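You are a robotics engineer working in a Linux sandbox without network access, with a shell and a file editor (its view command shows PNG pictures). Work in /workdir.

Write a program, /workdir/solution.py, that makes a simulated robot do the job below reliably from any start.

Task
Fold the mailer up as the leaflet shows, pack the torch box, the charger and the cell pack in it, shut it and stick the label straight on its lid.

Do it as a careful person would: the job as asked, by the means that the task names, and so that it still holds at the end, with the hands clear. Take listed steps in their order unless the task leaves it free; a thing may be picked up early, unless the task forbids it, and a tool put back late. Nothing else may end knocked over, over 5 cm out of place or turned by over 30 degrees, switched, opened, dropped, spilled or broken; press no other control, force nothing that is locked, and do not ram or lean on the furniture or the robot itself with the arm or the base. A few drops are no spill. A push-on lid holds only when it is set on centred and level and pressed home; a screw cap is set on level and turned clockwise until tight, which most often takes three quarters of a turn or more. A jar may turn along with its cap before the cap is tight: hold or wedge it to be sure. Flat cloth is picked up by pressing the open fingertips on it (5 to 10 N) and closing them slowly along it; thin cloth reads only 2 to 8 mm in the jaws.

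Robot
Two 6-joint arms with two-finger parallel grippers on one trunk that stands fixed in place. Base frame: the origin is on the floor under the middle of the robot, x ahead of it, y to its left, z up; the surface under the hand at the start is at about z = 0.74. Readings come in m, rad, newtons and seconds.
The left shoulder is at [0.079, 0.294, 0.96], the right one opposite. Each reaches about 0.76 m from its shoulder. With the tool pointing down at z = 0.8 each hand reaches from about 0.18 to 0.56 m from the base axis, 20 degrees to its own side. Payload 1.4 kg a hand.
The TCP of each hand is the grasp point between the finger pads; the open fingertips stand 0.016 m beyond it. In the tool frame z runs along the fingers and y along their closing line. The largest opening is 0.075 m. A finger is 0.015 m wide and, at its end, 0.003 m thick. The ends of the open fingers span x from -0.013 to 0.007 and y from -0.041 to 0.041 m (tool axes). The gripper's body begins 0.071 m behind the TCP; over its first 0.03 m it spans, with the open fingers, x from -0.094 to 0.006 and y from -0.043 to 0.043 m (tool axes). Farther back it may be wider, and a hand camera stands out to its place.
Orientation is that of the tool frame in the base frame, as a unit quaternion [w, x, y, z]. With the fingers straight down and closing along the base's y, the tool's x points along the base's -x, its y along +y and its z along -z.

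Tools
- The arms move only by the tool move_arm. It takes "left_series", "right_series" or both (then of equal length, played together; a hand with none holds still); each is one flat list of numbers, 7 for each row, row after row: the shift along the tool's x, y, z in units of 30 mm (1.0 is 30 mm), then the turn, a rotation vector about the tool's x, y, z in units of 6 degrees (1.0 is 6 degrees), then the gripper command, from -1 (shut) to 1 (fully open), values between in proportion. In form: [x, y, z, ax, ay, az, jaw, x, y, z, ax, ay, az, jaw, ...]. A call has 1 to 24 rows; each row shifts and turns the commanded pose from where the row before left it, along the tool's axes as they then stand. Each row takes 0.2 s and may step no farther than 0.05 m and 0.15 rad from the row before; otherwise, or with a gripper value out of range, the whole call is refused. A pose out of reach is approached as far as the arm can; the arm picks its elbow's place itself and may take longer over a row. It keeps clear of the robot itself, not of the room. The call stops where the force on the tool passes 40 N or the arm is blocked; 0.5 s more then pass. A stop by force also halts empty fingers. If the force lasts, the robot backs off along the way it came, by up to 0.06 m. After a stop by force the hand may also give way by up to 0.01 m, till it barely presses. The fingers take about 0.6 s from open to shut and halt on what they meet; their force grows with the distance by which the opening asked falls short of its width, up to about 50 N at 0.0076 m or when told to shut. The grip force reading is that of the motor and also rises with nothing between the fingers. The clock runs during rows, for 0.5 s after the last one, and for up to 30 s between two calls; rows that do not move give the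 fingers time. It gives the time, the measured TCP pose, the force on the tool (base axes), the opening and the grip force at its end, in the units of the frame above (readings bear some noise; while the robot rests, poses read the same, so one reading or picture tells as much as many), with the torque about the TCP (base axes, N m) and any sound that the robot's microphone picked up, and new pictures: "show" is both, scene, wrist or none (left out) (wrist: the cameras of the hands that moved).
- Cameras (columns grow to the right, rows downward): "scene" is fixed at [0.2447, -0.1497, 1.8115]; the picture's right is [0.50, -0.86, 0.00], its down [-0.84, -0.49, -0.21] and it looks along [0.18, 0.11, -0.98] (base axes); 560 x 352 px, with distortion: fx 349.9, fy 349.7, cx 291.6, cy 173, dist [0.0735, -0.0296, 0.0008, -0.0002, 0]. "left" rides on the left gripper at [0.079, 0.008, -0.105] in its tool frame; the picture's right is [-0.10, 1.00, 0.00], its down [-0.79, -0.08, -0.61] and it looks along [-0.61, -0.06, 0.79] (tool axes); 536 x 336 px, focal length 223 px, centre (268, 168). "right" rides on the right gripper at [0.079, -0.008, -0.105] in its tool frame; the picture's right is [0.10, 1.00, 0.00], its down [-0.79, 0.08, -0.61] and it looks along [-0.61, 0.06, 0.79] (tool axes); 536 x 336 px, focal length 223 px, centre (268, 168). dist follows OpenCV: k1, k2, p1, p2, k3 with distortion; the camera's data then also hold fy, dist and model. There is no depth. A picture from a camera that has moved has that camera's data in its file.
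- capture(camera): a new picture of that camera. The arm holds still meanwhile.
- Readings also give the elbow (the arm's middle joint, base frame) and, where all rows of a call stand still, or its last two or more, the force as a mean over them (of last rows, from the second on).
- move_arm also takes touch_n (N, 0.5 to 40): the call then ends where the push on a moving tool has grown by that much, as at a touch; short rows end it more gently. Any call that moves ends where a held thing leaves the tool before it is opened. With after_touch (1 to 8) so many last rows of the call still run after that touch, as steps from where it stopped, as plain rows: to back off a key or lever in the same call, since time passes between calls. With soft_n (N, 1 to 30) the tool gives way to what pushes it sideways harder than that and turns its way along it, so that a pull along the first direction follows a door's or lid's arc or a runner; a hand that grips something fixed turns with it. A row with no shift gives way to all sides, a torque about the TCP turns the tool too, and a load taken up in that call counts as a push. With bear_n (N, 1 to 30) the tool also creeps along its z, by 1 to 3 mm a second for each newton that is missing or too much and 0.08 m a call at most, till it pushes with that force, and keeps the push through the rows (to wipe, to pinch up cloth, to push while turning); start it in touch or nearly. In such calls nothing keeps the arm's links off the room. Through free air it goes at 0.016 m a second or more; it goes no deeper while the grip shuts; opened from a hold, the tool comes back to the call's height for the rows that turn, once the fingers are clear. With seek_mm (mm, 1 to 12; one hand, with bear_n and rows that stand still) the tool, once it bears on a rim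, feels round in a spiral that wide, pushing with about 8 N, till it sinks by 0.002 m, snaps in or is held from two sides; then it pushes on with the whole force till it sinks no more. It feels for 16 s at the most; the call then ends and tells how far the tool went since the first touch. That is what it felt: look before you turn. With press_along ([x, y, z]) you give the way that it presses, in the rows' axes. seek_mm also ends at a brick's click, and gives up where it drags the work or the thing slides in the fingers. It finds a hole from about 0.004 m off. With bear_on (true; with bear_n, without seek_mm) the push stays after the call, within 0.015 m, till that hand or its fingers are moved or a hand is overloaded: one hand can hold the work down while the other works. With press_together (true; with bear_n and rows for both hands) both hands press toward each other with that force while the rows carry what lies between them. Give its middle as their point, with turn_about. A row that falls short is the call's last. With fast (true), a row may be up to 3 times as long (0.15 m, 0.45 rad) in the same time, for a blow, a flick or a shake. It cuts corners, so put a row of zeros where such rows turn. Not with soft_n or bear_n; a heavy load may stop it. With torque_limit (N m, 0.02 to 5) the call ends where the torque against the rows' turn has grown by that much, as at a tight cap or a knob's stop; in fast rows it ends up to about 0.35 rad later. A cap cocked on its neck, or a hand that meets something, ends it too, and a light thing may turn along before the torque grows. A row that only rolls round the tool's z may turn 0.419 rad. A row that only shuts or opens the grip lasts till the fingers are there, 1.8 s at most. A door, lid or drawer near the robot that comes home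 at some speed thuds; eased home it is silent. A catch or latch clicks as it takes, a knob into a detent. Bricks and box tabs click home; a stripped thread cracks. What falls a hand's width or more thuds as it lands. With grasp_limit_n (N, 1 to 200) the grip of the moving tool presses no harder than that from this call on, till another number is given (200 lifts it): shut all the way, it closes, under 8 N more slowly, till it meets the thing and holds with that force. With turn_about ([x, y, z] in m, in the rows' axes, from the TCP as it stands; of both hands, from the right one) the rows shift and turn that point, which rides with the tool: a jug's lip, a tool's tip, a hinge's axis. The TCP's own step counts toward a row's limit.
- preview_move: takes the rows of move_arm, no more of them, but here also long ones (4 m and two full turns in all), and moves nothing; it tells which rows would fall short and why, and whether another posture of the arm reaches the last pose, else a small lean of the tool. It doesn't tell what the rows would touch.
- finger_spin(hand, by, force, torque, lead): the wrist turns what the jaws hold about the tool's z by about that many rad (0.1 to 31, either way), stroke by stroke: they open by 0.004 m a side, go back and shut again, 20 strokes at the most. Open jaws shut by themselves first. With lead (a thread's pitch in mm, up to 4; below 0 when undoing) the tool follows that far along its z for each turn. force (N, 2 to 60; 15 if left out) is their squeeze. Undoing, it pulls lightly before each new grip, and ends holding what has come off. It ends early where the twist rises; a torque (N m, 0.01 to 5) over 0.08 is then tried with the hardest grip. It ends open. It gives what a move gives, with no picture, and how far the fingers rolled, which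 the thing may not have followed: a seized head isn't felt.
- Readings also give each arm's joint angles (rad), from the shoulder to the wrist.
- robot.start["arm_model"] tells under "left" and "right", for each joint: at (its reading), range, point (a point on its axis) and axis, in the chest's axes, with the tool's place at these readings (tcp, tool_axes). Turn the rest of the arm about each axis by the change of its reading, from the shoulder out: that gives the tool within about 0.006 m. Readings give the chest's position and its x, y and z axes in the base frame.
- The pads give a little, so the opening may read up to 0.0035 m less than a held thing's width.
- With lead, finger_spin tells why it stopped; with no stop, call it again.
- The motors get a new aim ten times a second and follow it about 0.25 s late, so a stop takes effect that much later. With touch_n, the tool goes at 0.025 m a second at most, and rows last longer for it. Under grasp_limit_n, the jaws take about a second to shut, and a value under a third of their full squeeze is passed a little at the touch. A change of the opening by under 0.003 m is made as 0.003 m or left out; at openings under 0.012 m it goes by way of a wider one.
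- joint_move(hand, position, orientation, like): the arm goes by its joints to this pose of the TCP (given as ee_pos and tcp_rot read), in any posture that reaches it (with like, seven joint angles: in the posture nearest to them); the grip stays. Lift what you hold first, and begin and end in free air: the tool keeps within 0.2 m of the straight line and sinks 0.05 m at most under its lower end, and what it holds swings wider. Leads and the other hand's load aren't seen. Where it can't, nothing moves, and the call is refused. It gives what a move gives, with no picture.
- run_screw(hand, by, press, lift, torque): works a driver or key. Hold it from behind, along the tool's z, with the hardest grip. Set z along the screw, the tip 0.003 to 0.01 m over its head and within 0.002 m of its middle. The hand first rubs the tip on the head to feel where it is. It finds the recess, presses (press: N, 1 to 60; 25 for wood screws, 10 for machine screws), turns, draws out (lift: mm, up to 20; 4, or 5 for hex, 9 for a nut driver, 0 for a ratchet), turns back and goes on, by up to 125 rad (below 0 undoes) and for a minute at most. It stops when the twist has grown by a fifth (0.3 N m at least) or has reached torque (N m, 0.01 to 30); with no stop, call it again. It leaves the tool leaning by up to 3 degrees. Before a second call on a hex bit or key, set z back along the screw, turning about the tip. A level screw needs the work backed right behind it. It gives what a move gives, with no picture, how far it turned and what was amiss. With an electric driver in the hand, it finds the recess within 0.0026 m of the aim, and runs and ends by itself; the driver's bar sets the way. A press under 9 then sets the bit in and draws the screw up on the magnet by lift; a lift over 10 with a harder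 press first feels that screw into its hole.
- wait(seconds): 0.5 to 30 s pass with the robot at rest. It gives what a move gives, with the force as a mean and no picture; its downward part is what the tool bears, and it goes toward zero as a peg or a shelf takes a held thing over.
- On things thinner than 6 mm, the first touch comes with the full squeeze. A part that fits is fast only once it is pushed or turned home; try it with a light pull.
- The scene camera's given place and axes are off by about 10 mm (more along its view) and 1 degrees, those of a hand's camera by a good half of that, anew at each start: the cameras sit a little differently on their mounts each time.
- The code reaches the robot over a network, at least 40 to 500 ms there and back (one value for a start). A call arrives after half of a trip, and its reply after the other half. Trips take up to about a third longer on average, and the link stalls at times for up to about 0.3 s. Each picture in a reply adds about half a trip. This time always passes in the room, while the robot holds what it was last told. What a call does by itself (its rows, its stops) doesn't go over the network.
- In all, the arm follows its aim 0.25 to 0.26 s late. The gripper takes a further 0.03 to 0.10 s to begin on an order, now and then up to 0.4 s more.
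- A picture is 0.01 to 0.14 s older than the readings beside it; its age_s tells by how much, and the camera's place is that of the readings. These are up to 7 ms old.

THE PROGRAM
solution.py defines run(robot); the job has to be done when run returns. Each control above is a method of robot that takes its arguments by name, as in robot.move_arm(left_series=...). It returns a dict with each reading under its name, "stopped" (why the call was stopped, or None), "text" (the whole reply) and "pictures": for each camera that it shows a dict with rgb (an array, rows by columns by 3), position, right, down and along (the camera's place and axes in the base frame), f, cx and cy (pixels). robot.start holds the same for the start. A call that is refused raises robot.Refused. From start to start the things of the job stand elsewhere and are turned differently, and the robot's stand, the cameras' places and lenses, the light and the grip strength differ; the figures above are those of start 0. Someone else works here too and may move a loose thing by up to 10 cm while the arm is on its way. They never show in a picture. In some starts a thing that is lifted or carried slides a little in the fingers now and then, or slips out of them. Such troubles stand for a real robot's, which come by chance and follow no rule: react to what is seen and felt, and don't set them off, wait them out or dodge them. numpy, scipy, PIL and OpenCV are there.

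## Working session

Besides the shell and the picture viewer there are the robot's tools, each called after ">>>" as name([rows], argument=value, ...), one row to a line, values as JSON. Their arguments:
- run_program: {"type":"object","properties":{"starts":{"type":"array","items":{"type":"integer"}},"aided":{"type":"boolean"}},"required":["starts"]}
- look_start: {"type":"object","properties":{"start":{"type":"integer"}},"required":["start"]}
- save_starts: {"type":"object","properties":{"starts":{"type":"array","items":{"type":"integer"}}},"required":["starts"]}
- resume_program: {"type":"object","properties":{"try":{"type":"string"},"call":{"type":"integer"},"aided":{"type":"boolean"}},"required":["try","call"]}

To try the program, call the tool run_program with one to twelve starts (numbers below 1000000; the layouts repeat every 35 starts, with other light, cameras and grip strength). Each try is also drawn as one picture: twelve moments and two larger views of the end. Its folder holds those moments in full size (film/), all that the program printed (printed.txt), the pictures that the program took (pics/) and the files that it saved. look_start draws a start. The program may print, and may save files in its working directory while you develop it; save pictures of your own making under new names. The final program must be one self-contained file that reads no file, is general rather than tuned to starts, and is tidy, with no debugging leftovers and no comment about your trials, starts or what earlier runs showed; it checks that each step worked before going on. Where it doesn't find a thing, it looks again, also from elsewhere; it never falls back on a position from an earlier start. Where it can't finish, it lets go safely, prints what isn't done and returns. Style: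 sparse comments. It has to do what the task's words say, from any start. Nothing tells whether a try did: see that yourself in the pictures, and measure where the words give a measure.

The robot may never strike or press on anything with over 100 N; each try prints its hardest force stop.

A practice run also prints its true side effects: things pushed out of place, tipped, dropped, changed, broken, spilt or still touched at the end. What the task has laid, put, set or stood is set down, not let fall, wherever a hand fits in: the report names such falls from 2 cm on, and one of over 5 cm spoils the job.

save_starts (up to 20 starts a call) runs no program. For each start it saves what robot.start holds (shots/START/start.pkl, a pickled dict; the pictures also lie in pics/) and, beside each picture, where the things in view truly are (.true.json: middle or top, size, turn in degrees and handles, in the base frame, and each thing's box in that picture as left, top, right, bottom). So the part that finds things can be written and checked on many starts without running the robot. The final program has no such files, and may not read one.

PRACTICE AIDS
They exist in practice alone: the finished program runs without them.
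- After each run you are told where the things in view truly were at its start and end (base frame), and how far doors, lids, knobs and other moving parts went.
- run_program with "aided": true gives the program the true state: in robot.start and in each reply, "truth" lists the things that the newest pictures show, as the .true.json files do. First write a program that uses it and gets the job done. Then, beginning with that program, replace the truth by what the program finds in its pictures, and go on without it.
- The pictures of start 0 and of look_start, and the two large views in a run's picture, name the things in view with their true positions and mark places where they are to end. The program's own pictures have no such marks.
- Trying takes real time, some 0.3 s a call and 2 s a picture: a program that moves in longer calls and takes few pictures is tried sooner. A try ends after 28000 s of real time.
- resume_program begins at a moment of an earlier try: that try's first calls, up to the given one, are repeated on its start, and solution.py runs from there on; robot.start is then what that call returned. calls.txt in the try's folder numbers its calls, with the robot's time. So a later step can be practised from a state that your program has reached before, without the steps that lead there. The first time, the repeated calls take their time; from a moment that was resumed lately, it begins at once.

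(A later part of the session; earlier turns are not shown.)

```bash
cd /workdir && cat lib.py card.py
```

```text
import numpy as np
import cv2
from scipy.spatial.transform import Rotation as Rot
from scipy.optimize import least_squares, minimize

HANDS = ('left', 'right')
SIDE = {'left': 1, 'right': -1}
OTHER = {'left': 'right', 'right': 'left'}
TABLE = 0.74
TIP, PALM = np.array([0.003, 0, 0.016]), np.array([0.003, 0, -0.071])
DOWN = np.diag([-1., 1., -1.])
EX, EY, EZ = np.eye(3)
rad, deg = np.radians, np.degrees
norm = np.linalg.norm
cv2.setNumThreads(1)


def vec(*a):
    return np.array(a, float)


def unit(v):
    return np.asarray(v, float) / norm(v)


def rot(v):
    return cv2.Rodrigues(np.asarray(v, float))[0]


def rotvec(R):
    return Rot.from_matrix(R).as_rotvec()


def frame(p, R=np.eye(3)):
    T = np.eye(4)
    T[:3, :3], T[:3, 3] = R, p
    return T


def inv(T):
    return frame(-T[:3, :3].T @ T[:3, 3], T[:3, :3].T)


def apply(T, pts):
    return np.asarray(pts, float) @ T[:3, :3].T + T[:3, 3]


def blend(A, B, s):
    return frame(A[:3, 3] + s * (B[:3, 3] - A[:3, 3]), A[:3, :3] @ rot(s * rotvec(A[:3, :3].T @ B[:3, :3])))


def about(point, turn):
    R = rot(turn)
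    return frame(point - R @ point, R)


def twist(x):
    return frame(x[:3], rot(x[3:6]))


def flat(x, y, yaw, z=TABLE):
    return frame([x, y, z], rot(EZ * yaw))


def heading(T):
    return np.arctan2(T[1, 0], T[0, 0])


def spread(A, B):
    """How far a hand's corners lie apart in two poses."""
    corners = vec([0, 0, 0.016], [-0.09, 0, -0.08], [0.09, 0, -0.12])
    return norm(apply(A, corners) - apply(B, corners), axis=1).max()


def wrap(a):
    return (a + np.pi) % (2 * np.pi) - np.pi


def ori(back, lean_back=0, lean_side=0):
    """Fingers down with their slanted side toward `back`, then swung toward it and to its left (degrees)."""
    return rot(EZ * rad(back)) @ rot(EX * rad(lean_side)) @ rot(-EY * rad(lean_back)) @ DOWN


# Arm geometry; joints are (azimuth, shoulder, elbow, wrist pitch, wrist yaw, roll).
UPPER, FORE, FORE_TILT, WRIST = 0.264, np.hypot(0.245, 0.06), np.arctan2(0.06, 0.245), 0.074
HAND = vec(0.044, 0, 0.1663)
TOOL0 = vec([0, 0, 1], [0, 1, 0], [-1, 0, 0])
Q_LO = vec(-2.5, -1.535, 0.30, -1.535, -1.535, -2.059)
Q_HI = vec(2.5, 2.059, 3.054, 1.535, 1.535, 2.059)


def shoulder(hand):
    return vec(0.06, 0.3 * SIDE[hand], 0.96)


def links(hand, q):
    """Elbow, wrist pitch point, wrist centre and tool frame."""
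    A = rot(EZ * q[0])
    a = q[1] + q[2] - np.pi / 2
    elbow = shoulder(hand) + A @ vec(0.02 + UPPER * np.sin(q[1]), 0, UPPER * np.cos(q[1]))
    pitch = elbow + A @ vec(np.cos(a - FORE_TILT), 0, -np.sin(a - FORE_TILT)) * FORE
    R = A @ rot(EY * (a + q[3]))
    centre = pitch + R[:, 0] * WRIST
    R = R @ rot(EZ * q[4]) @ rot(EX * q[5]) @ TOOL0
    return elbow, pitch, centre, frame(centre + R @ HAND, R)


def fk(hand, q):
    return links(hand, q)[3]


def ik(hand, T):
    """Joint angles and their least margin to a limit (below 0: out of reach)."""
    R = T[:3, :3]
    w = T[:3, 3] - R @ HAND - shoulder(hand)
    az = np.arctan2(w[1], w[0])
    M = rot(-EZ * az) @ R @ TOOL0.T
    yaw = np.arcsin(np.clip(M[1, 0], -1, 1))
    pitch = np.arctan2(-M[2, 0], M[0, 0])
    roll = np.arctan2(-M[1, 2], M[1, 1])
    x = np.hypot(w[0], w[1]) - 0.02 - WRIST * np.cos(pitch)
    z = w[2] + WRIST * np.sin(pitch)
    d = np.hypot(x, z)
    c = (d * d - UPPER ** 2 - FORE ** 2) / (2 * UPPER * FORE)
    bend = np.arccos(np.clip(c, -1, 1))
    q1 = np.arctan2(x, z) - np.arctan2(FORE * np.sin(bend), UPPER + FORE * np.cos(bend))
    q2 = bend + FORE_TILT
    q = vec(az, q1, q2, wrap(pitch - (q1 + q2 - np.pi / 2)), yaw, roll)
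    margin = min((q - Q_LO).min(), (Q_HI - q).min())
    return q, min(margin, 6 * (UPPER + FORE - d))


def mounting(hand, flaws):
    return frame(flaws[6:9]) @ about(shoulder(hand), flaws[9:12])


def bent(hand, T, change):
    """The pose T with the joints changed."""
    q = ik(hand, T)[0]
    return fk(hand, q + change) @ inv(fk(hand, q)) @ T


STIFF = vec(80, 80, 80, 10, 10, 10)


def forcing(hand, T, force, point):
    """The command under which the soft arm rests at T while `point` (tool frame) pushes with `force`."""
    q = ik(hand, T)[0]
    J = np.array([apply(fk(hand, q + d), point) - apply(fk(hand, q), point) for d in np.eye(6) * 1e-4]) / 1e-4
    return bent(hand, T, J @ force / STIFF)


# Balls (x, y, z, radius) that fill the hand and a shut finger, in the tool frame, and the wrist, about its centre.
HAND_BALLS = vec([-10, 32, -82, 15], [-10, 0, -84, 15], [-10, -32, -82, 15], [-86, 33, -80, 13], [-86, 0, -82, 13],
                 [-86, -33, -80, 13], [-48, 0, -98, 33], [-44, 0, -135, 35], [90, 0, -127, 15], [56, 0, -104, 14]) / 1000
FINGER_BALLS = vec([4, 2, 13, 3], [-9, 2, 13, 3], [1, 4, 0, 5], [-22, 4, 0, 4], [0, 6, -16, 7], [-19, 6, -16, 6],
                   [-37, 5, -16, 5], [-3, 9, -35, 9], [-28, 8, -35, 8], [-52, 7, -35, 7], [-6, 12, -58, 12],
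                   [-38, 11, -58, 11], [-70, 10, -58, 10]) / 1000
WRIST_BALLS = vec([0, 0, 13, 33], [0, 0, 45, 33], [4, 0, 76, 32], [-22, 0, 72, 32], [-71, 0, 7, 49]) / 1000


def placed(T, balls):
    return np.c_[apply(T, balls[:, :3]), balls[:, 3]]


def body(hand, T, jaw=0):
    """The balls that fill an arm."""
    q = ik(hand, T)[0]
    elbow, pitch, centre, _ = links(hand, q)
    W = frame(centre, rot(EZ * q[0]) @ rot(EY * (q[1] + q[2] + q[3] - np.pi / 2)))
    finger = FINGER_BALLS + [0, jaw / 2, 0, 0]
    fore = [[*(pitch + s * (elbow - pitch)), 0.035] for s in (0.25, 0.5, 0.75, 1)]
    return np.vstack([placed(T, np.vstack([finger, finger * [1, -1, 1, 1], HAND_BALLS])), placed(W, WRIST_BALLS), fore])


def gap(a, b):
    return (norm(a[..., None, :3] - b[:, :3], axis=-1) - a[..., 3:] - b[:, 3]).min(axis=(-2, -1))


def trunk_gap(T):
    """Room left between a hand and the robot's platform."""
    body, camera = apply(T, [[-0.044, 0, -0.075], [0.079, 0, -0.105]])
    return min(max(body[0] - 0.225, body[2] - 0.97, abs(body[1]) - 0.49), max(camera[0] - 0.2, camera[2] - 0.86),
               *(norm(camera - shoulder(h)) - 0.115 for h in HANDS))


class Stuck(Exception):
    pass


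class Slipped(Exception):
    pass


class Rig:
    """Leads the hands by their true poses; `flaws` are the joints' offsets and the shift of each arm's foot."""

    def __init__(self, robot):
        self.robot, self.clicks, self.stopped = robot, 0, ''
        self.note(robot.start)
        self.flaws = {h: np.zeros(12) for h in HANDS}
        self.cmd = {h: self.pose(h) for h in HANDS}
        self.jaw = {h: self.width(h) for h in HANDS}

    def note(self, reply):
        self.last, self.pictures = reply, dict(reply.get('pictures') or {})
        self.clicks += sum(line.count('click') for line in reply['text'].splitlines() if 'heard' in line)
        return reply

    def wait(self, seconds):
        return self.note(self.robot.wait(seconds=seconds))

    def reading(self, hand):
        w, x, y, z = self.last[hand + '_tcp_rot']
        return frame(self.last[hand + '_ee_pos'], Rot.from_quat([x, y, z, w]).as_matrix())

    def truly(self, hand, T):
        return mounting(hand, self.flaws[hand]) @ bent(hand, T, self.flaws[hand][:6])

    def as_read(self, hand, T):
        return bent(hand, inv(mounting(hand, self.flaws[hand])) @ T, -self.flaws[hand][:6])

    def pose(self, hand):
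        return self.truly(hand, self.reading(hand))

    def reach(self, hand, T):
        T = self.as_read(hand, T)
        return min(trunk_gap(T), ik(hand, T)[1] / 5)

    def width(self, hand):
        return self.last[hand + '_width']

    def force(self, hand):
        return np.array(self.last[hand + '_ft_force'])

    def play(self, paths, tries=2, **options):
        """paths: hand -> equally long lists of (pose, opening)."""
        n = len(next(iter(paths.values())))
        size = int(np.ceil(n / np.ceil(n / 24)))
        pressing = {h: self.cmd[h] for h in HANDS if h not in paths and spread(self.cmd[h], self.pose(h)) > 0.015}
        for i in range(0, n, size):
            call = dict(options)
            for hand, path in paths.items():
                rows, T = [], self.as_read(hand, self.cmd[hand])
                for U, jaw in path[i:i + size]:
                    D = inv(T) @ self.as_read(hand, U)
                    shift, turn = D[:3, 3], rotvec(D[:3, :3])
                    step = np.r_[shift, turn] / max(1, norm(shift) / 0.049, norm(turn) / 0.149)
                    rows += [*(step[:3] / 0.03), *(deg(step[3:]) / 6), np.clip(jaw / 0.0375 - 1, -1, 1)]
                    T = T @ twist(step)
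                call[hand + '_series'] = [float(v) for v in rows]
                self.cmd[hand], self.jaw[hand] = U, jaw
            stopped = self.stopped = self.note(self.robot.move_arm(**call))['stopped'] or ''
            if stopped:
                self.cmd = {h: self.pose(h) for h in HANDS}
                if pressing:
                    self.move(**pressing)
                self.stopped = stopped
                break
            if 'short by' in self.last['text']:
                off = sum(np.array([spread(T, self.pose(h)) for T, _ in path[i:i + size]]) for h, path in paths.items())
                done = i + len(off) - int(np.argmin(off[::-1]))
                for hand, path in paths.items():
                    self.cmd[hand], self.jaw[hand] = path[done - 1]
                if done < n and tries:
                    self.play({h: path[done:] for h, path in paths.items()}, tries - 1, **options)
                break

    def move(self, step=0.03, turn=0.12, rest=0, left=None, right=None, **options):
        """Straight legs through waypoints, each a pose or (pose, opening); two hands keep in step."""
        ways = {h: w if isinstance(w, list) else [w] for h, w in (('left', left), ('right', right)) if w is not None}
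        now = {h: (self.cmd[h], self.jaw[h]) for h in ways}
        paths = {h: [] for h in ways}
        for k in range(max(map(len, ways.values()))):
            goal, n = {}, 1
            for h, w in ways.items():
                g = w[min(k, len(w) - 1)]
                goal[h] = g if isinstance(g, tuple) else (g, now[h][1])
                D = inv(now[h][0]) @ goal[h][0]
                n = max(n, int(np.ceil(max(norm(D[:3, 3]) / step, norm(rotvec(D[:3, :3])) / turn))))
            for h in ways:
                paths[h] += [(blend(now[h][0], goal[h][0], (i + 1) / n), goal[h][1]) for i in range(n)]
            now = goal
        for h in ways:
            paths[h] += [now[h]] * rest
        self.play(paths, **options)

    def go(self, hand, way, **options):
        self.move(**{hand: way}, **options)

    def insist(self, **move):
        """A move that is taken up again when it ends because card has shifted between the fingers."""
        for _ in range(3):
            self.move(**move)
            if 'held' not in self.stopped:
                return


# The mailer: panel -> (parent, hinge point, way out from the hinge, outline), flat, in mm; u is right, v toward the lid.
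def box(u0, u1, v0, v1):
    return [(u0, v0), (u1, v0), (u1, v1), (u0, v1)]


def blank():
    panels = {'floor': (None, (0, 61.5), (0, -1), box(-98.3, 98.3, -61.5, 61.5)),
              'F': ('floor', (0, -61.5), (0, -1), box(-95, 95, -123.5, -61.5)),
              'B': ('floor', (0, 61.5), (0, 1), box(-95, 95, 61.5, 124.2)),
              'lid': ('B', (0, 124.2), (0, 1), box(-87, 87, 124.2, 244)),
              'tuck': ('lid', (0, 244), (0, 1), [(82, 244), (82, 283), (76, 295), (64, 302),
                                                 (-64, 302), (-76, 295), (-82, 283), (-82, 244)])}
    ear = vec([95, 65], [148, 65], [151, 68], [151, 107], [127, 120.5], [95, 123])
    wing = vec([87, 127], [100, 131], [112, 140], [125, 156], [140, 179], [140, 221], [87, 239])
    for s, n in ((-1, 'L'), (1, 'R')):
        for name, parent, outline in ((n + 'o', 'floor', box(98.3, 161.4, -62.5, 62.5)),
                                      (n + 't', n + 'o', box(161.4, 168.1, -60, 60)),
                                      (n + 'i', n + 't', [(168.1, -59), (228.5, -56.5), (228.5, 56.5), (168.1, 59)]),
                                      (f'e{n}B', 'B', ear), (f'e{n}F', 'F', ear * [1, -1]), ('w' + n, 'lid', wing)):
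            outline = np.array(outline, float)
            panels[name] = (parent, (s * outline[0, 0], 0), (s, 0), outline * [s, 1])
    return {k: (p, vec(*h, 1.5) / 1000, np.cross(vec(*d, 0), EZ), np.c_[o, np.full(len(o), 1.5)] / 1000)
            for k, (p, h, d, o) in panels.items()}


PANELS = blank()
NAMES = list(PANELS)


def fold(angles):
    """Each panel's motion from the flat blank, for hinge angles in degrees."""
    out = {None: np.eye(4)}
    for name, (parent, point, axis, _) in PANELS.items():
        out[name] = out[parent] @ about(point, axis * rad(angles.get(name, 0)))
    del out[None]
    return out


def frames(M, angles):
    return M @ np.array(list(fold(angles).values()))


CORNERS = np.array([o[np.linspace(0, len(o) - 0.01, 8).astype(int)] for *_, o in PANELS.values()])
OUTLINES = CORNERS[..., :2]


def card_gap(balls, M, angles):
    """The room between each ball and each panel."""
    back = np.linalg.inv(frames(M, angles))
    p = np.einsum('kij,...j->...ki', back[:, :3, :3], balls[..., :3]) + back[:, :3, 3]
    edge = np.roll(OUTLINES, -1, 1) - OUTLINES
    d = p[..., None, :2] - OUTLINES
    along = np.clip((d * edge).sum(-1) / ((edge * edge).sum(-1) + 1e-12), 0, 1)
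    side = edge[..., 0] * d[..., 1] - edge[..., 1] * d[..., 0]
    outside = (side > 0).any(-1) & (side < 0).any(-1)
    beside = norm(d - along[..., None] * edge, axis=-1).min(-1) * outside
    return np.hypot(beside, p[..., 2] - 0.0015) - 0.0015 - balls[..., 3:]


def block_gap(balls, P, size):
    """The room between each ball and a block that stands at P."""
    p = np.abs(apply(inv(P), balls[..., :3]) - EZ * size[2] / 2) - np.array(size) / 2
    return norm(np.maximum(p, 0), axis=-1) + np.minimum(p[..., :2].max(-1), 0) * (p[..., 2] < 0) - balls[..., 3]
```

```bash
cd /workdir && cat job.py
```

```text
# The hand's lean along a back ear's way round its hinge, with the back wall at 55 and at 90 degrees.
EAR_ANGLES = (-18, 25, 70, 105, 140, 180)
EAR_TURNS = vec([(62, 14, -59), (30, 42, -59), (33, 51, -35), (28, 48, -9), (26, 45, 11), (26, 42, 30)],
                [(84, 14, -59), (48, 39, -50), (62, 52, -39), (43, 55, 2), (21, 42, 23), (11, 16, 44)])

# Rolling a side flap: the hand's swing and lean, its opening, the outer fingertip (mm), and its push inward and down (N).
ROLL = [(62, 40, 70, -135, 16, 36, 0, 0), (62, 40, 70, -100, 16, 38, 4, 0), (45, 43, 62, -100, 17, 38, 4, 4), (25, 47, 55, -100, 19, 35, 4, 6),
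        (10, 50, 48, -100, 22, 28, 3, 8), (0, 50, 38, -100, 24, 22, 2, 9), (0, 50, 27, -100, 24, 21, 1, 7)]


class Job(Sites):
    def until(self, what, done, step, tries=3):
        for _ in range(tries):
            if done():
                return
            step()
        if not done():
            raise Stuck('could not ' + what)

    def land(self, hand, u, v, turn, finger=0):
        self.go(hand, self.at(hand, u, v, 16, turn, finger), step=0.02)
        self.go(hand, self.at(hand, u, v, -8, turn, finger), step=0.005, rest=1)
        return self.tip(hand, finger)[2]

    def pin(self, hand, u, v, turn, force=20):
        self.land(hand, u, v, turn)
        self.go(hand, self.pushing(hand, self.pose(hand), -EZ * force), step=0.012, tries=0)
        self.say('pin', hand)  #d

    def unpin(self, hand, rise=0.04):
        self.go(hand, [raised(self.pose(hand), 0.003), raised(self.pose(hand), rise)], step=0.02)

    def on_panel(self, name, u, v, z=1.5, **angles):
        """Where a point of the flat blank now is (mm)."""
        return apply(fold({**self.angle, **angles})[name], vec(u, v, z) / 1000) * 1000

    def lift_ear(self):
        """Drags the left back ear up by its edge."""
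        turn, finger, v = (90, 15, -12), 35, 85
        at = lambda u, z: self.at(L, u, v, z, turn, finger)
        z = self.land(L, -165, v, turn, finger)
        self.go(L, [at(-165, z - 3), at(-121, z - 3)], step=0.008)
        self.go(L, [at(-117, z + 20), at(-105, z + 45)])
        self.go(L, at(-175, z + 45), step=0.02)
        self.look(['scene', L], 3, eLB=(15, 10), B=(0, 2))
        self.say('ear', L, z)  #d

    def raise_back(self):
        """Turns the back wall up a little by its ear, and presses the ear flat again."""
        pin = (-25, 25, (90, 22, -15))
        self.travel(R, self.at(R, *pin[:2], 50, pin[2]), 0)
        self.travel(L, self.at(L, -165, 85, 50, (90, 15, -12), 35), 0.07)
        if not self.unmoved():
            return
        self.pin(R, *pin)
        self.until('lift an ear', lambda: self.angle['eLB'] > 12, self.lift_ear, 4)
        turn, finger, v = (90, -8, -42), 20, 92
        self.go(L, (self.at(L, -190, v, 40, turn, finger), 0.04))
        z = self.land(L, -172, v, turn, finger)
        self.go(L, [self.at(L, u, v, z + 1, turn, finger) for u in (-165, -116)], step=0.008)
        G = self.at(L, -104, v, z + 12, turn)
        self.go(L, (G, 0), step=0.004, rest=3, grasp_limit_n=30)
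        self.say('grip', L, z)  #d
        swing = lambda a: self.M @ fold({'B': a})['B'] @ inv(self.M) @ G
        self.go(L, [swing(a) for a in (15, 30, 45, 60, 45, 25)], step=0.008, turn=0.08)
        self.go(L, [(swing(25), 0.02), swing(25), swing(25) @ frame(-EZ * 0.07)], step=0.015)
        self.say('swung')  #d
        press = lambda v, z: self.at(L, -138, v, z, (90, 5, -20))
        self.go(L, [(press(74, 65), 0), press(74, 35)])
        self.go(L, press(77, 4), step=0.008, rest=1)
        self.say('flat', L)  #d
        self.go(L, [press(76, 40), press(85, 80)])
        self.unpin(R)
        self.look(B=(16, 8), eLB=(5, 8))
        self.say('raised')  #d

    def behind_lid(self, a, force=0, out=0):
        """A finger behind the lid, on its way round the back wall's hinge."""
        s, c, r = np.sin(rad(a)), np.cos(rad(a)), np.interp(a, [50, 100], [135, 112])
        turn = (90, np.interp(a, [0, 60], [20, 0]), np.interp(a, [25, 60], [-55, -70]))
        return self.at(L, np.interp(a, [0, 60], [-80, -58]) - out, 61.5 + r * c, r * s + 3, turn, 0, (0, -force * s, force * c))

    def leave_lid(self, *angles):
        exits = [T for T in (self.behind_lid(angles[-1], out=out) for out in (125, 100, 70, 40)) if self.reach(L, T) > 0.004]
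        self.go(L, [self.behind_lid(a) for a in angles] + exits[:1], step=0.025)

    def fold_back(self):
        """Gets a finger under the lid and lays the back wall well over."""
        pin, first = (-50, -42, (0, -7, 36)), max(1, self.angle['B'] - 30)
        self.travel(R, self.at(R, *pin[:2], 50, pin[2]), 0)
        self.travel(L, raised(self.behind_lid(first, out=110), 0.04), 0)
        if not self.unmoved():
            return
        self.pin(R, *pin)
        self.go(L, [self.behind_lid(first + 6, out=95), self.behind_lid(first, out=80), self.behind_lid(first)], step=0.01)
        self.say('in', L)  #d
        self.go(L, [self.behind_lid(a, a / 40 * (a > 50)) for a in (10, 20, 30, 45, 60, 75, 90, 105, 120, 135) if a > first], step=0.02, rest=1)
        self.say(135, L)  #d
        self.leave_lid(120, 100, 80, 60, 45)
        self.unpin(R)
        self.look(shift=10, B=(65, 10), lid=(5, 6), tuck=(0, 4), eLB=(5, 6), eRB=(0, 3), wL=(5, 6))
        self.say('back')  #d

    def tip_over(self):
        """Lays the mailer on its back."""
        B = self.angle['B']

        def lid(a, before=5, u=-20):
            s, c = np.sin(rad(a)), np.cos(rad(a))
            return self.at(L, u, 61.5 + 140 * c - before * s, 140 * s + before * c, (90, 42, 0))
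        self.stand_off(R)
        self.travel(L, lid(B, 70, -40), 0)
        self.go(L, lid(B, 20))
        self.go(L, [lid(a) for a in (B - 15, B - 30, 20)], step=0.012)
        self.go(L, [self.at(L, -30, 160, 190, (90, 42, 0)), self.at(L, -220, 100, 230, (70, 30, 0))], step=0.04)
        self.look(shift=10, floor=(B - 6, 8), B=(B - 6, 8), lid=(0, 4))
        self.say('over')  #d

    def on_front(self, hand, bend=90, tilt=0, back=0):
        return self.at(hand, *self.on_panel('F', -62, -95.5, floor=tilt, F=bend), (0, 27, 90 - tilt - bend)) @ frame(-EZ * back)

    def fold_front(self):
        """Takes the front wall of the mailer that lies on its back, and brings it down upright."""
        self.until('tip the mailer over', lambda: self.angle['floor'] > 30, self.tip_over)
        t, F, B = (self.angle[k] for k in ('floor', 'F', 'B'))
        self.stand_off(L)
        self.travel(R, self.on_front(R, F, t, 0.07), 0.075)
        self.go(R, self.on_front(R, F, t), step=0.025)
        self.go(R, (self.on_front(R, F, t), 0), rest=4, grasp_limit_n=30)
        self.say('grip', R)  #d
        if not self.holds(R, 0.003, 0.002):
            self.go(R, [(self.on_front(R, F, t), 0.075)] * 3 + [self.on_front(R, F, t, 0.07)])
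            self.look(shift=15, floor=(t, 15), B=(B, 8))
            return
        way, start = [], self.M
        for s in (0.2, 0.4, 0.6, 0.8, 1):
            self.M = blend(start, self.sites['left ears'], s)
            way.append(self.on_front(R, F + s * (90 - F), t * (1 - s)))
        way += [self.on_front(R, a) for a in (100, 110, 120, 128) if self.reach(R, self.on_front(R, a)) > 0.004]
        self.go(R, way, step=0.02, rest=1)
        self.say('over', len(way), R)  #d
        self.go(R, [*way[:4:-1], self.on_front(R, 80), self.on_front(R)], step=0.02)
        self.settle(R, self.on_front(R))
        self.say('down', R)  #d
        self.holder, self.grip = R, inv(self.M) @ self.on_front(R)
        self.follow()
        self.look(shift=8, F=(90, 3), B=(B, 8), floor=(0, 2))
        self.take_hold(R)

    def hand_over(self, hand):
        """The other hand takes the front wall."""
        self.travel(hand, self.on_front(hand, back=0.07), 0.04)
        self.go(hand, self.on_front(hand), step=0.02)
        self.settle(hand, self.on_front(hand), 1)
        self.go(hand, (self.cmd[hand], 0), rest=4, grasp_limit_n=30)
        self.say('taken', hand)  #d
        if not self.holds(hand, 0.003, 0.002):
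            self.let_go(hand, 0.04, 0.07)
            self.look()
            return
        self.let_go(OTHER[hand], 0.03, 0.07)
        self.take_hold(hand)

    def take_hold(self, hand):
        self.holder, self.grip = hand, inv(self.M) @ self.pose(hand)

    def follow(self):
        """The held mailer is where the hand has got to."""
        T = self.M @ self.grip
        D = self.pose(self.holder) @ inv(T)
        self.M = frame((apply(D, T[:3, 3]) - T[:3, 3]) * [1, 1, 0]) @ about(T[:3, 3], EZ * rotvec(D[:3, :3])[2]) @ self.M

    def carry(self, stage):
        """Slides the held mailer to a stage's site."""
        goal, hand = self.sites[stage], self.holder
        for near in (0.012, 0.025):
            if spread(self.M, goal) > near:
                if spread(self.M, goal) > 0.04:
                    self.stand_off(OTHER[hand])
                self.go(hand, [raised(blend(self.M, goal, s) @ self.grip, 0.002) for s in (0.25, 0.5, 0.75, 1)], step=0.02)
                self.settle(hand, goal @ self.grip)
                self.follow()
                self.look(shift=12)
                self.say('carried', goal, hand)  #d
                self.take_hold(hand)

    def hold_side(self, hand, z=25):
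        at = lambda z: self.at(hand, -95, -8, z, (90, 32, 0))
        self.travel(hand, at(95), 0.034)
        if self.holder or self.unmoved():
            self.go(hand, at(z), step=0.02)
            self.go(hand, (at(z), 0), rest=6, grasp_limit_n=30)
            self.say('hold', hand)  #d
            if self.holds(hand, 0.0095, 0.004):
                self.take_hold(hand)
            else:
                self.let_go(hand, 0.034)
                self.look()

    def let_go(self, hand, jaw=0.04, back=0):
        T = self.pose(hand)
        self.go(hand, [T, (T, jaw), T, T, T @ frame(-EZ * back) if back else raised(T, 0.075)], step=0.025)
        if self.holder == hand:
            self.holder = None

    def round_ear(self, hand, wall, psi, rho=None):
        """A finger on an ear that stands at the angle psi."""
        v, rho = (81.5, rho or 42) if wall == 'B' else (-91.5, rho or 38)
        turn = (0, 32, np.interp(psi, [0, 90], [10, 0]))
        if wall == 'B':
            turns = EAR_TURNS[0] + (EAR_TURNS[1] - EAR_TURNS[0]) * np.clip((self.angle['B'] - 55) / 35, 0, 1)
            turn = [np.interp(psi, EAR_ANGLES, column) for column in turns.T]
        return self.at(hand, *self.on_panel(wall, -95 - rho * np.cos(rad(psi)), v, 1.5 + rho * np.sin(rad(psi))), turn)

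    def fold_ear(self, hand, wall):
        name = f'e{hand[0].upper()}{wall}'
        way = lambda *a: self.round_ear(hand, wall, *a)
        first = max(self.angle[name] - 22, -18) if wall == 'B' else self.angle[name] - 30
        if wall == 'B':
            self.travel(hand, raised(way(first + 8, 100), 0.02), 0)
            self.go(hand, [way(first + 6, 85), way(first)], step=0.02)
        else:
            self.travel(hand, raised(way(first), 0.06), 0)
        self.go(hand, [way(a) for a in np.linspace(first, 184 if wall == 'B' else 190, 11)], step=0.012)
        self.say(wall, hand)  #d
        self.go(hand, [way(160), way(130), way(130) @ frame(-EZ * 0.08) if wall == 'B' else raised(way(130), 0.06)], step=0.02)
        self.follow()
        self.look(['scene', hand], 3, B=(self.angle['B'] - 4, 8), **{name: (88, 12)})
        self.say('off')  #d

    def fold_ears(self, hand):
        for wall in 'BF':
            self.until('fold in an ear', lambda: self.angle[f'e{hand[0].upper()}{wall}'] > 72, lambda: self.fold_ear(hand, wall))

    def hold_ears(self):
        """The right hand sets the back wall upright by its ear, which brings its palm down on the front ear."""
        B = self.angle['B'] + 2
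        top = min(92, B + 45)
        T = self.at(R, -95, 30, 13, (90, 145 - top, 0))
        swing = lambda a: self.M @ fold({'B': a - 90})['B'] @ inv(self.M) @ T
        self.travel(R, swing(B) @ frame(-EZ * 0.075), 0.036)
        self.go(R, swing(B), step=0.015)
        self.settle(R, swing(B), 1)
        self.go(R, (self.cmd[R], 0), rest=4, grasp_limit_n=40)
        self.say('ear held', R)  #d
        if self.holds(R, 0.003, 0.002):
            self.go(R, [self.pushing(R, swing(B + s * (top - B)), -EZ * 9 * s) for s in np.linspace(0, 1, 5)], step=0.01, turn=0.08, rest=1)
            self.say('swung', R)  #d
            self.go(R, self.pushing(R, swing(top), -EZ * 17, 0.55 * TIP + 0.45 * PALM), step=0.012, rest=2)
            self.follow()
            self.look(shift=4, B=(top - 3, 8), F=(90, 3))
            self.say('palm', R)  #d
            if self.angle['B'] > 81:
                self.let_go(L, 0.04, 0.07)
                self.take_hold(R)
                return
        self.let_go(R, 0.036, 0.075)
        self.look(B=(58, 10))

    def under_flap(self, hand, a, r=100, jaw=0):
        turn = (90, np.interp(a, [15, 65], [25, 40]), -60)
        return self.at(hand, -101 - r * np.cos(rad(a)), 16, 2 + r * np.sin(rad(a)), turn, -jaw / 2), jaw / 1000

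    def raise_flap(self, hand):
        """The holder tilts the mailer, so that a finger gets under the side flap; the jaws then open beneath it."""
        n, level, under = hand[0].upper(), self.cmd[self.holder], lambda *a: self.under_flap(hand, *a)
        tilted = about(apply(self.M, EX * 0.099 * SIDE[hand]), self.M[:3, 1] * rad(8) * SIDE[hand]) @ level
        first = max(self.angle[n + 'o'] - 12, 0)
        self.travel(hand, *under(12 + first, 165))
        self.move(**{hand: under(3.5 + first, 160), self.holder: tilted}, step=0.015, rest=1)
        self.say('tilted', hand)  #d
        self.go(hand, under(6 + first, 105), step=0.015)
        self.say('in', hand)  #d
        self.move(**{hand: [under(20 + first / 2), under(35)], self.holder: level}, step=0.015)
        self.go(hand, [under(50), under(65)] + [under(65, 100, jaw) for jaw in (14, 28, 42, 56, 70)], step=0.015)
        self.follow()
        self.look(['scene', hand], 3, **{n + 'o': (58, 12), n + 't': (10, 8), n + 'i': (8, 8)})
        self.say('up', hand)  #d

    def roll_side(self, hand):
        """One finger stands behind the outer wall, the other rolls the rest of the flap over it and down."""
        holder, level, heavier = self.holder, self.cmd[self.holder], 0
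        self.until('raise a side flap', lambda: self.angle[hand[0].upper() + 'o'] > 35, lambda: self.raise_flap(hand))
        if spread(self.cmd[hand], self.under_flap(hand, 65, 100, 70)[0]) > 0.04:
            self.travel(hand, *self.under_flap(hand, 65, 115, 70))
        for side, lean, jaw, u, v, z, inward, down in ROLL:
            for _ in range(3):
                way = self.at(hand, u, v, z, (90, lean, -side), jaw / 2, (inward, 0, -down - heavier)), jaw / 1000
                brace = self.pushing(holder, level, -self.M[:3, 0] * SIDE[hand] * inward)
                self.insist(**{hand: way, holder: brace}, step=0.012)
                self.say(side, jaw, heavier, hand)  #d
                high = self.tip(hand, jaw / 2)[2] - z
                heavier = np.clip(heavier + 0.2 * high, -4, 9) if down else 0
                if high < 8 or not down:
                    break
        self.go(holder, level, step=0.012)
        self.follow()

    def lock(self, hand):
        """Pinches the rolled wall and presses its tabs home with the palm."""
        at = lambda z, force=0, point=PALM: self.at(hand, -95, 24, z, (90, 50, 0), 0, (0, 0, -force), point)
        n, clicks = hand[0].upper(), self.clicks
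        for _ in range(3):
            for squeeze in (20, 25, 25, 35, 35, 48, 48):
                self.insist(**{hand: (at(21), 0)}, step=0.008, rest=6, grasp_limit_n=squeeze)
                self.say('pinch', squeeze, hand)  #d
                if self.width(hand) < 0.0108:
                    break
            for force in (8, 18, 26, 30, 33) if self.width(hand) < 0.013 else ():
                self.go(hand, (at(14, force), 0), step=0.01, rest=5, grasp_limit_n=10)
                self.say('palm', force, hand)  #d
                if self.clicks > clicks + 1 or self.stopped:
                    break
            if self.clicks > clicks:
                break
            self.go(hand, [at(20), (at(20), 0.032), at(20), at(18, 12, TIP)], step=0.012, rest=2)
            self.say('again', hand)  #d
        self.go(hand, [at(20), (at(20), 0.034), at(20), raised(at(20), 0.07)], step=0.02)
        self.follow()
        self.look(B=(88, 5), F=(89, 3), **{n + 'o': (90, 8), n + 't': (82, 8), n + 'i': (98, 12), f'e{n}F': (90, 2), f'e{n}B': (90, 2)})
        self.say('locked', self.clicks - clicks)  #d

    def lock_side(self, hand):
        n = hand[0].upper()

        def step():
            self.roll_side(hand)
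            self.lock(hand)
        self.until('lock a side wall', lambda: self.angle[n + 't'] + self.angle[n + 'i'] > 165, step, 2)

    def back_step(self):
        if self.angle['B'] > 10:
            self.fold_back()
        elif spread(self.M, self.sites['flat']) < 0.018:
            self.raise_back()
        else:
            self.slide(self.sites['flat'])

    def erect(self):
        self.until('fold up the back wall', lambda: self.angle['B'] > 50, self.back_step, 14)
        self.mark('back')  #d
        self.until('fold up the front wall', lambda: self.holder == R, self.fold_front)
        self.mark('front')  #d
        self.fold_ears(L)
        self.until('take over the front wall', lambda: self.holder == L, lambda: self.hand_over(L))
        self.carry('right ears')
        self.fold_ears(R)
        self.mark('ears')  #d
        self.carry('left side')
        self.until('set the back wall upright', lambda: self.holder == R, self.hold_ears, 4)
        self.mark('upright')  #d
        self.lock_side(L)
        self.mark('left')  #d
        self.until('take hold of the left wall', lambda: self.holder == L, lambda: self.hold_side(L))
        self.let_go(R, 0.03)
        self.carry('right side')
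        self.lock_side(R)
        self.mark('right')  #d
```

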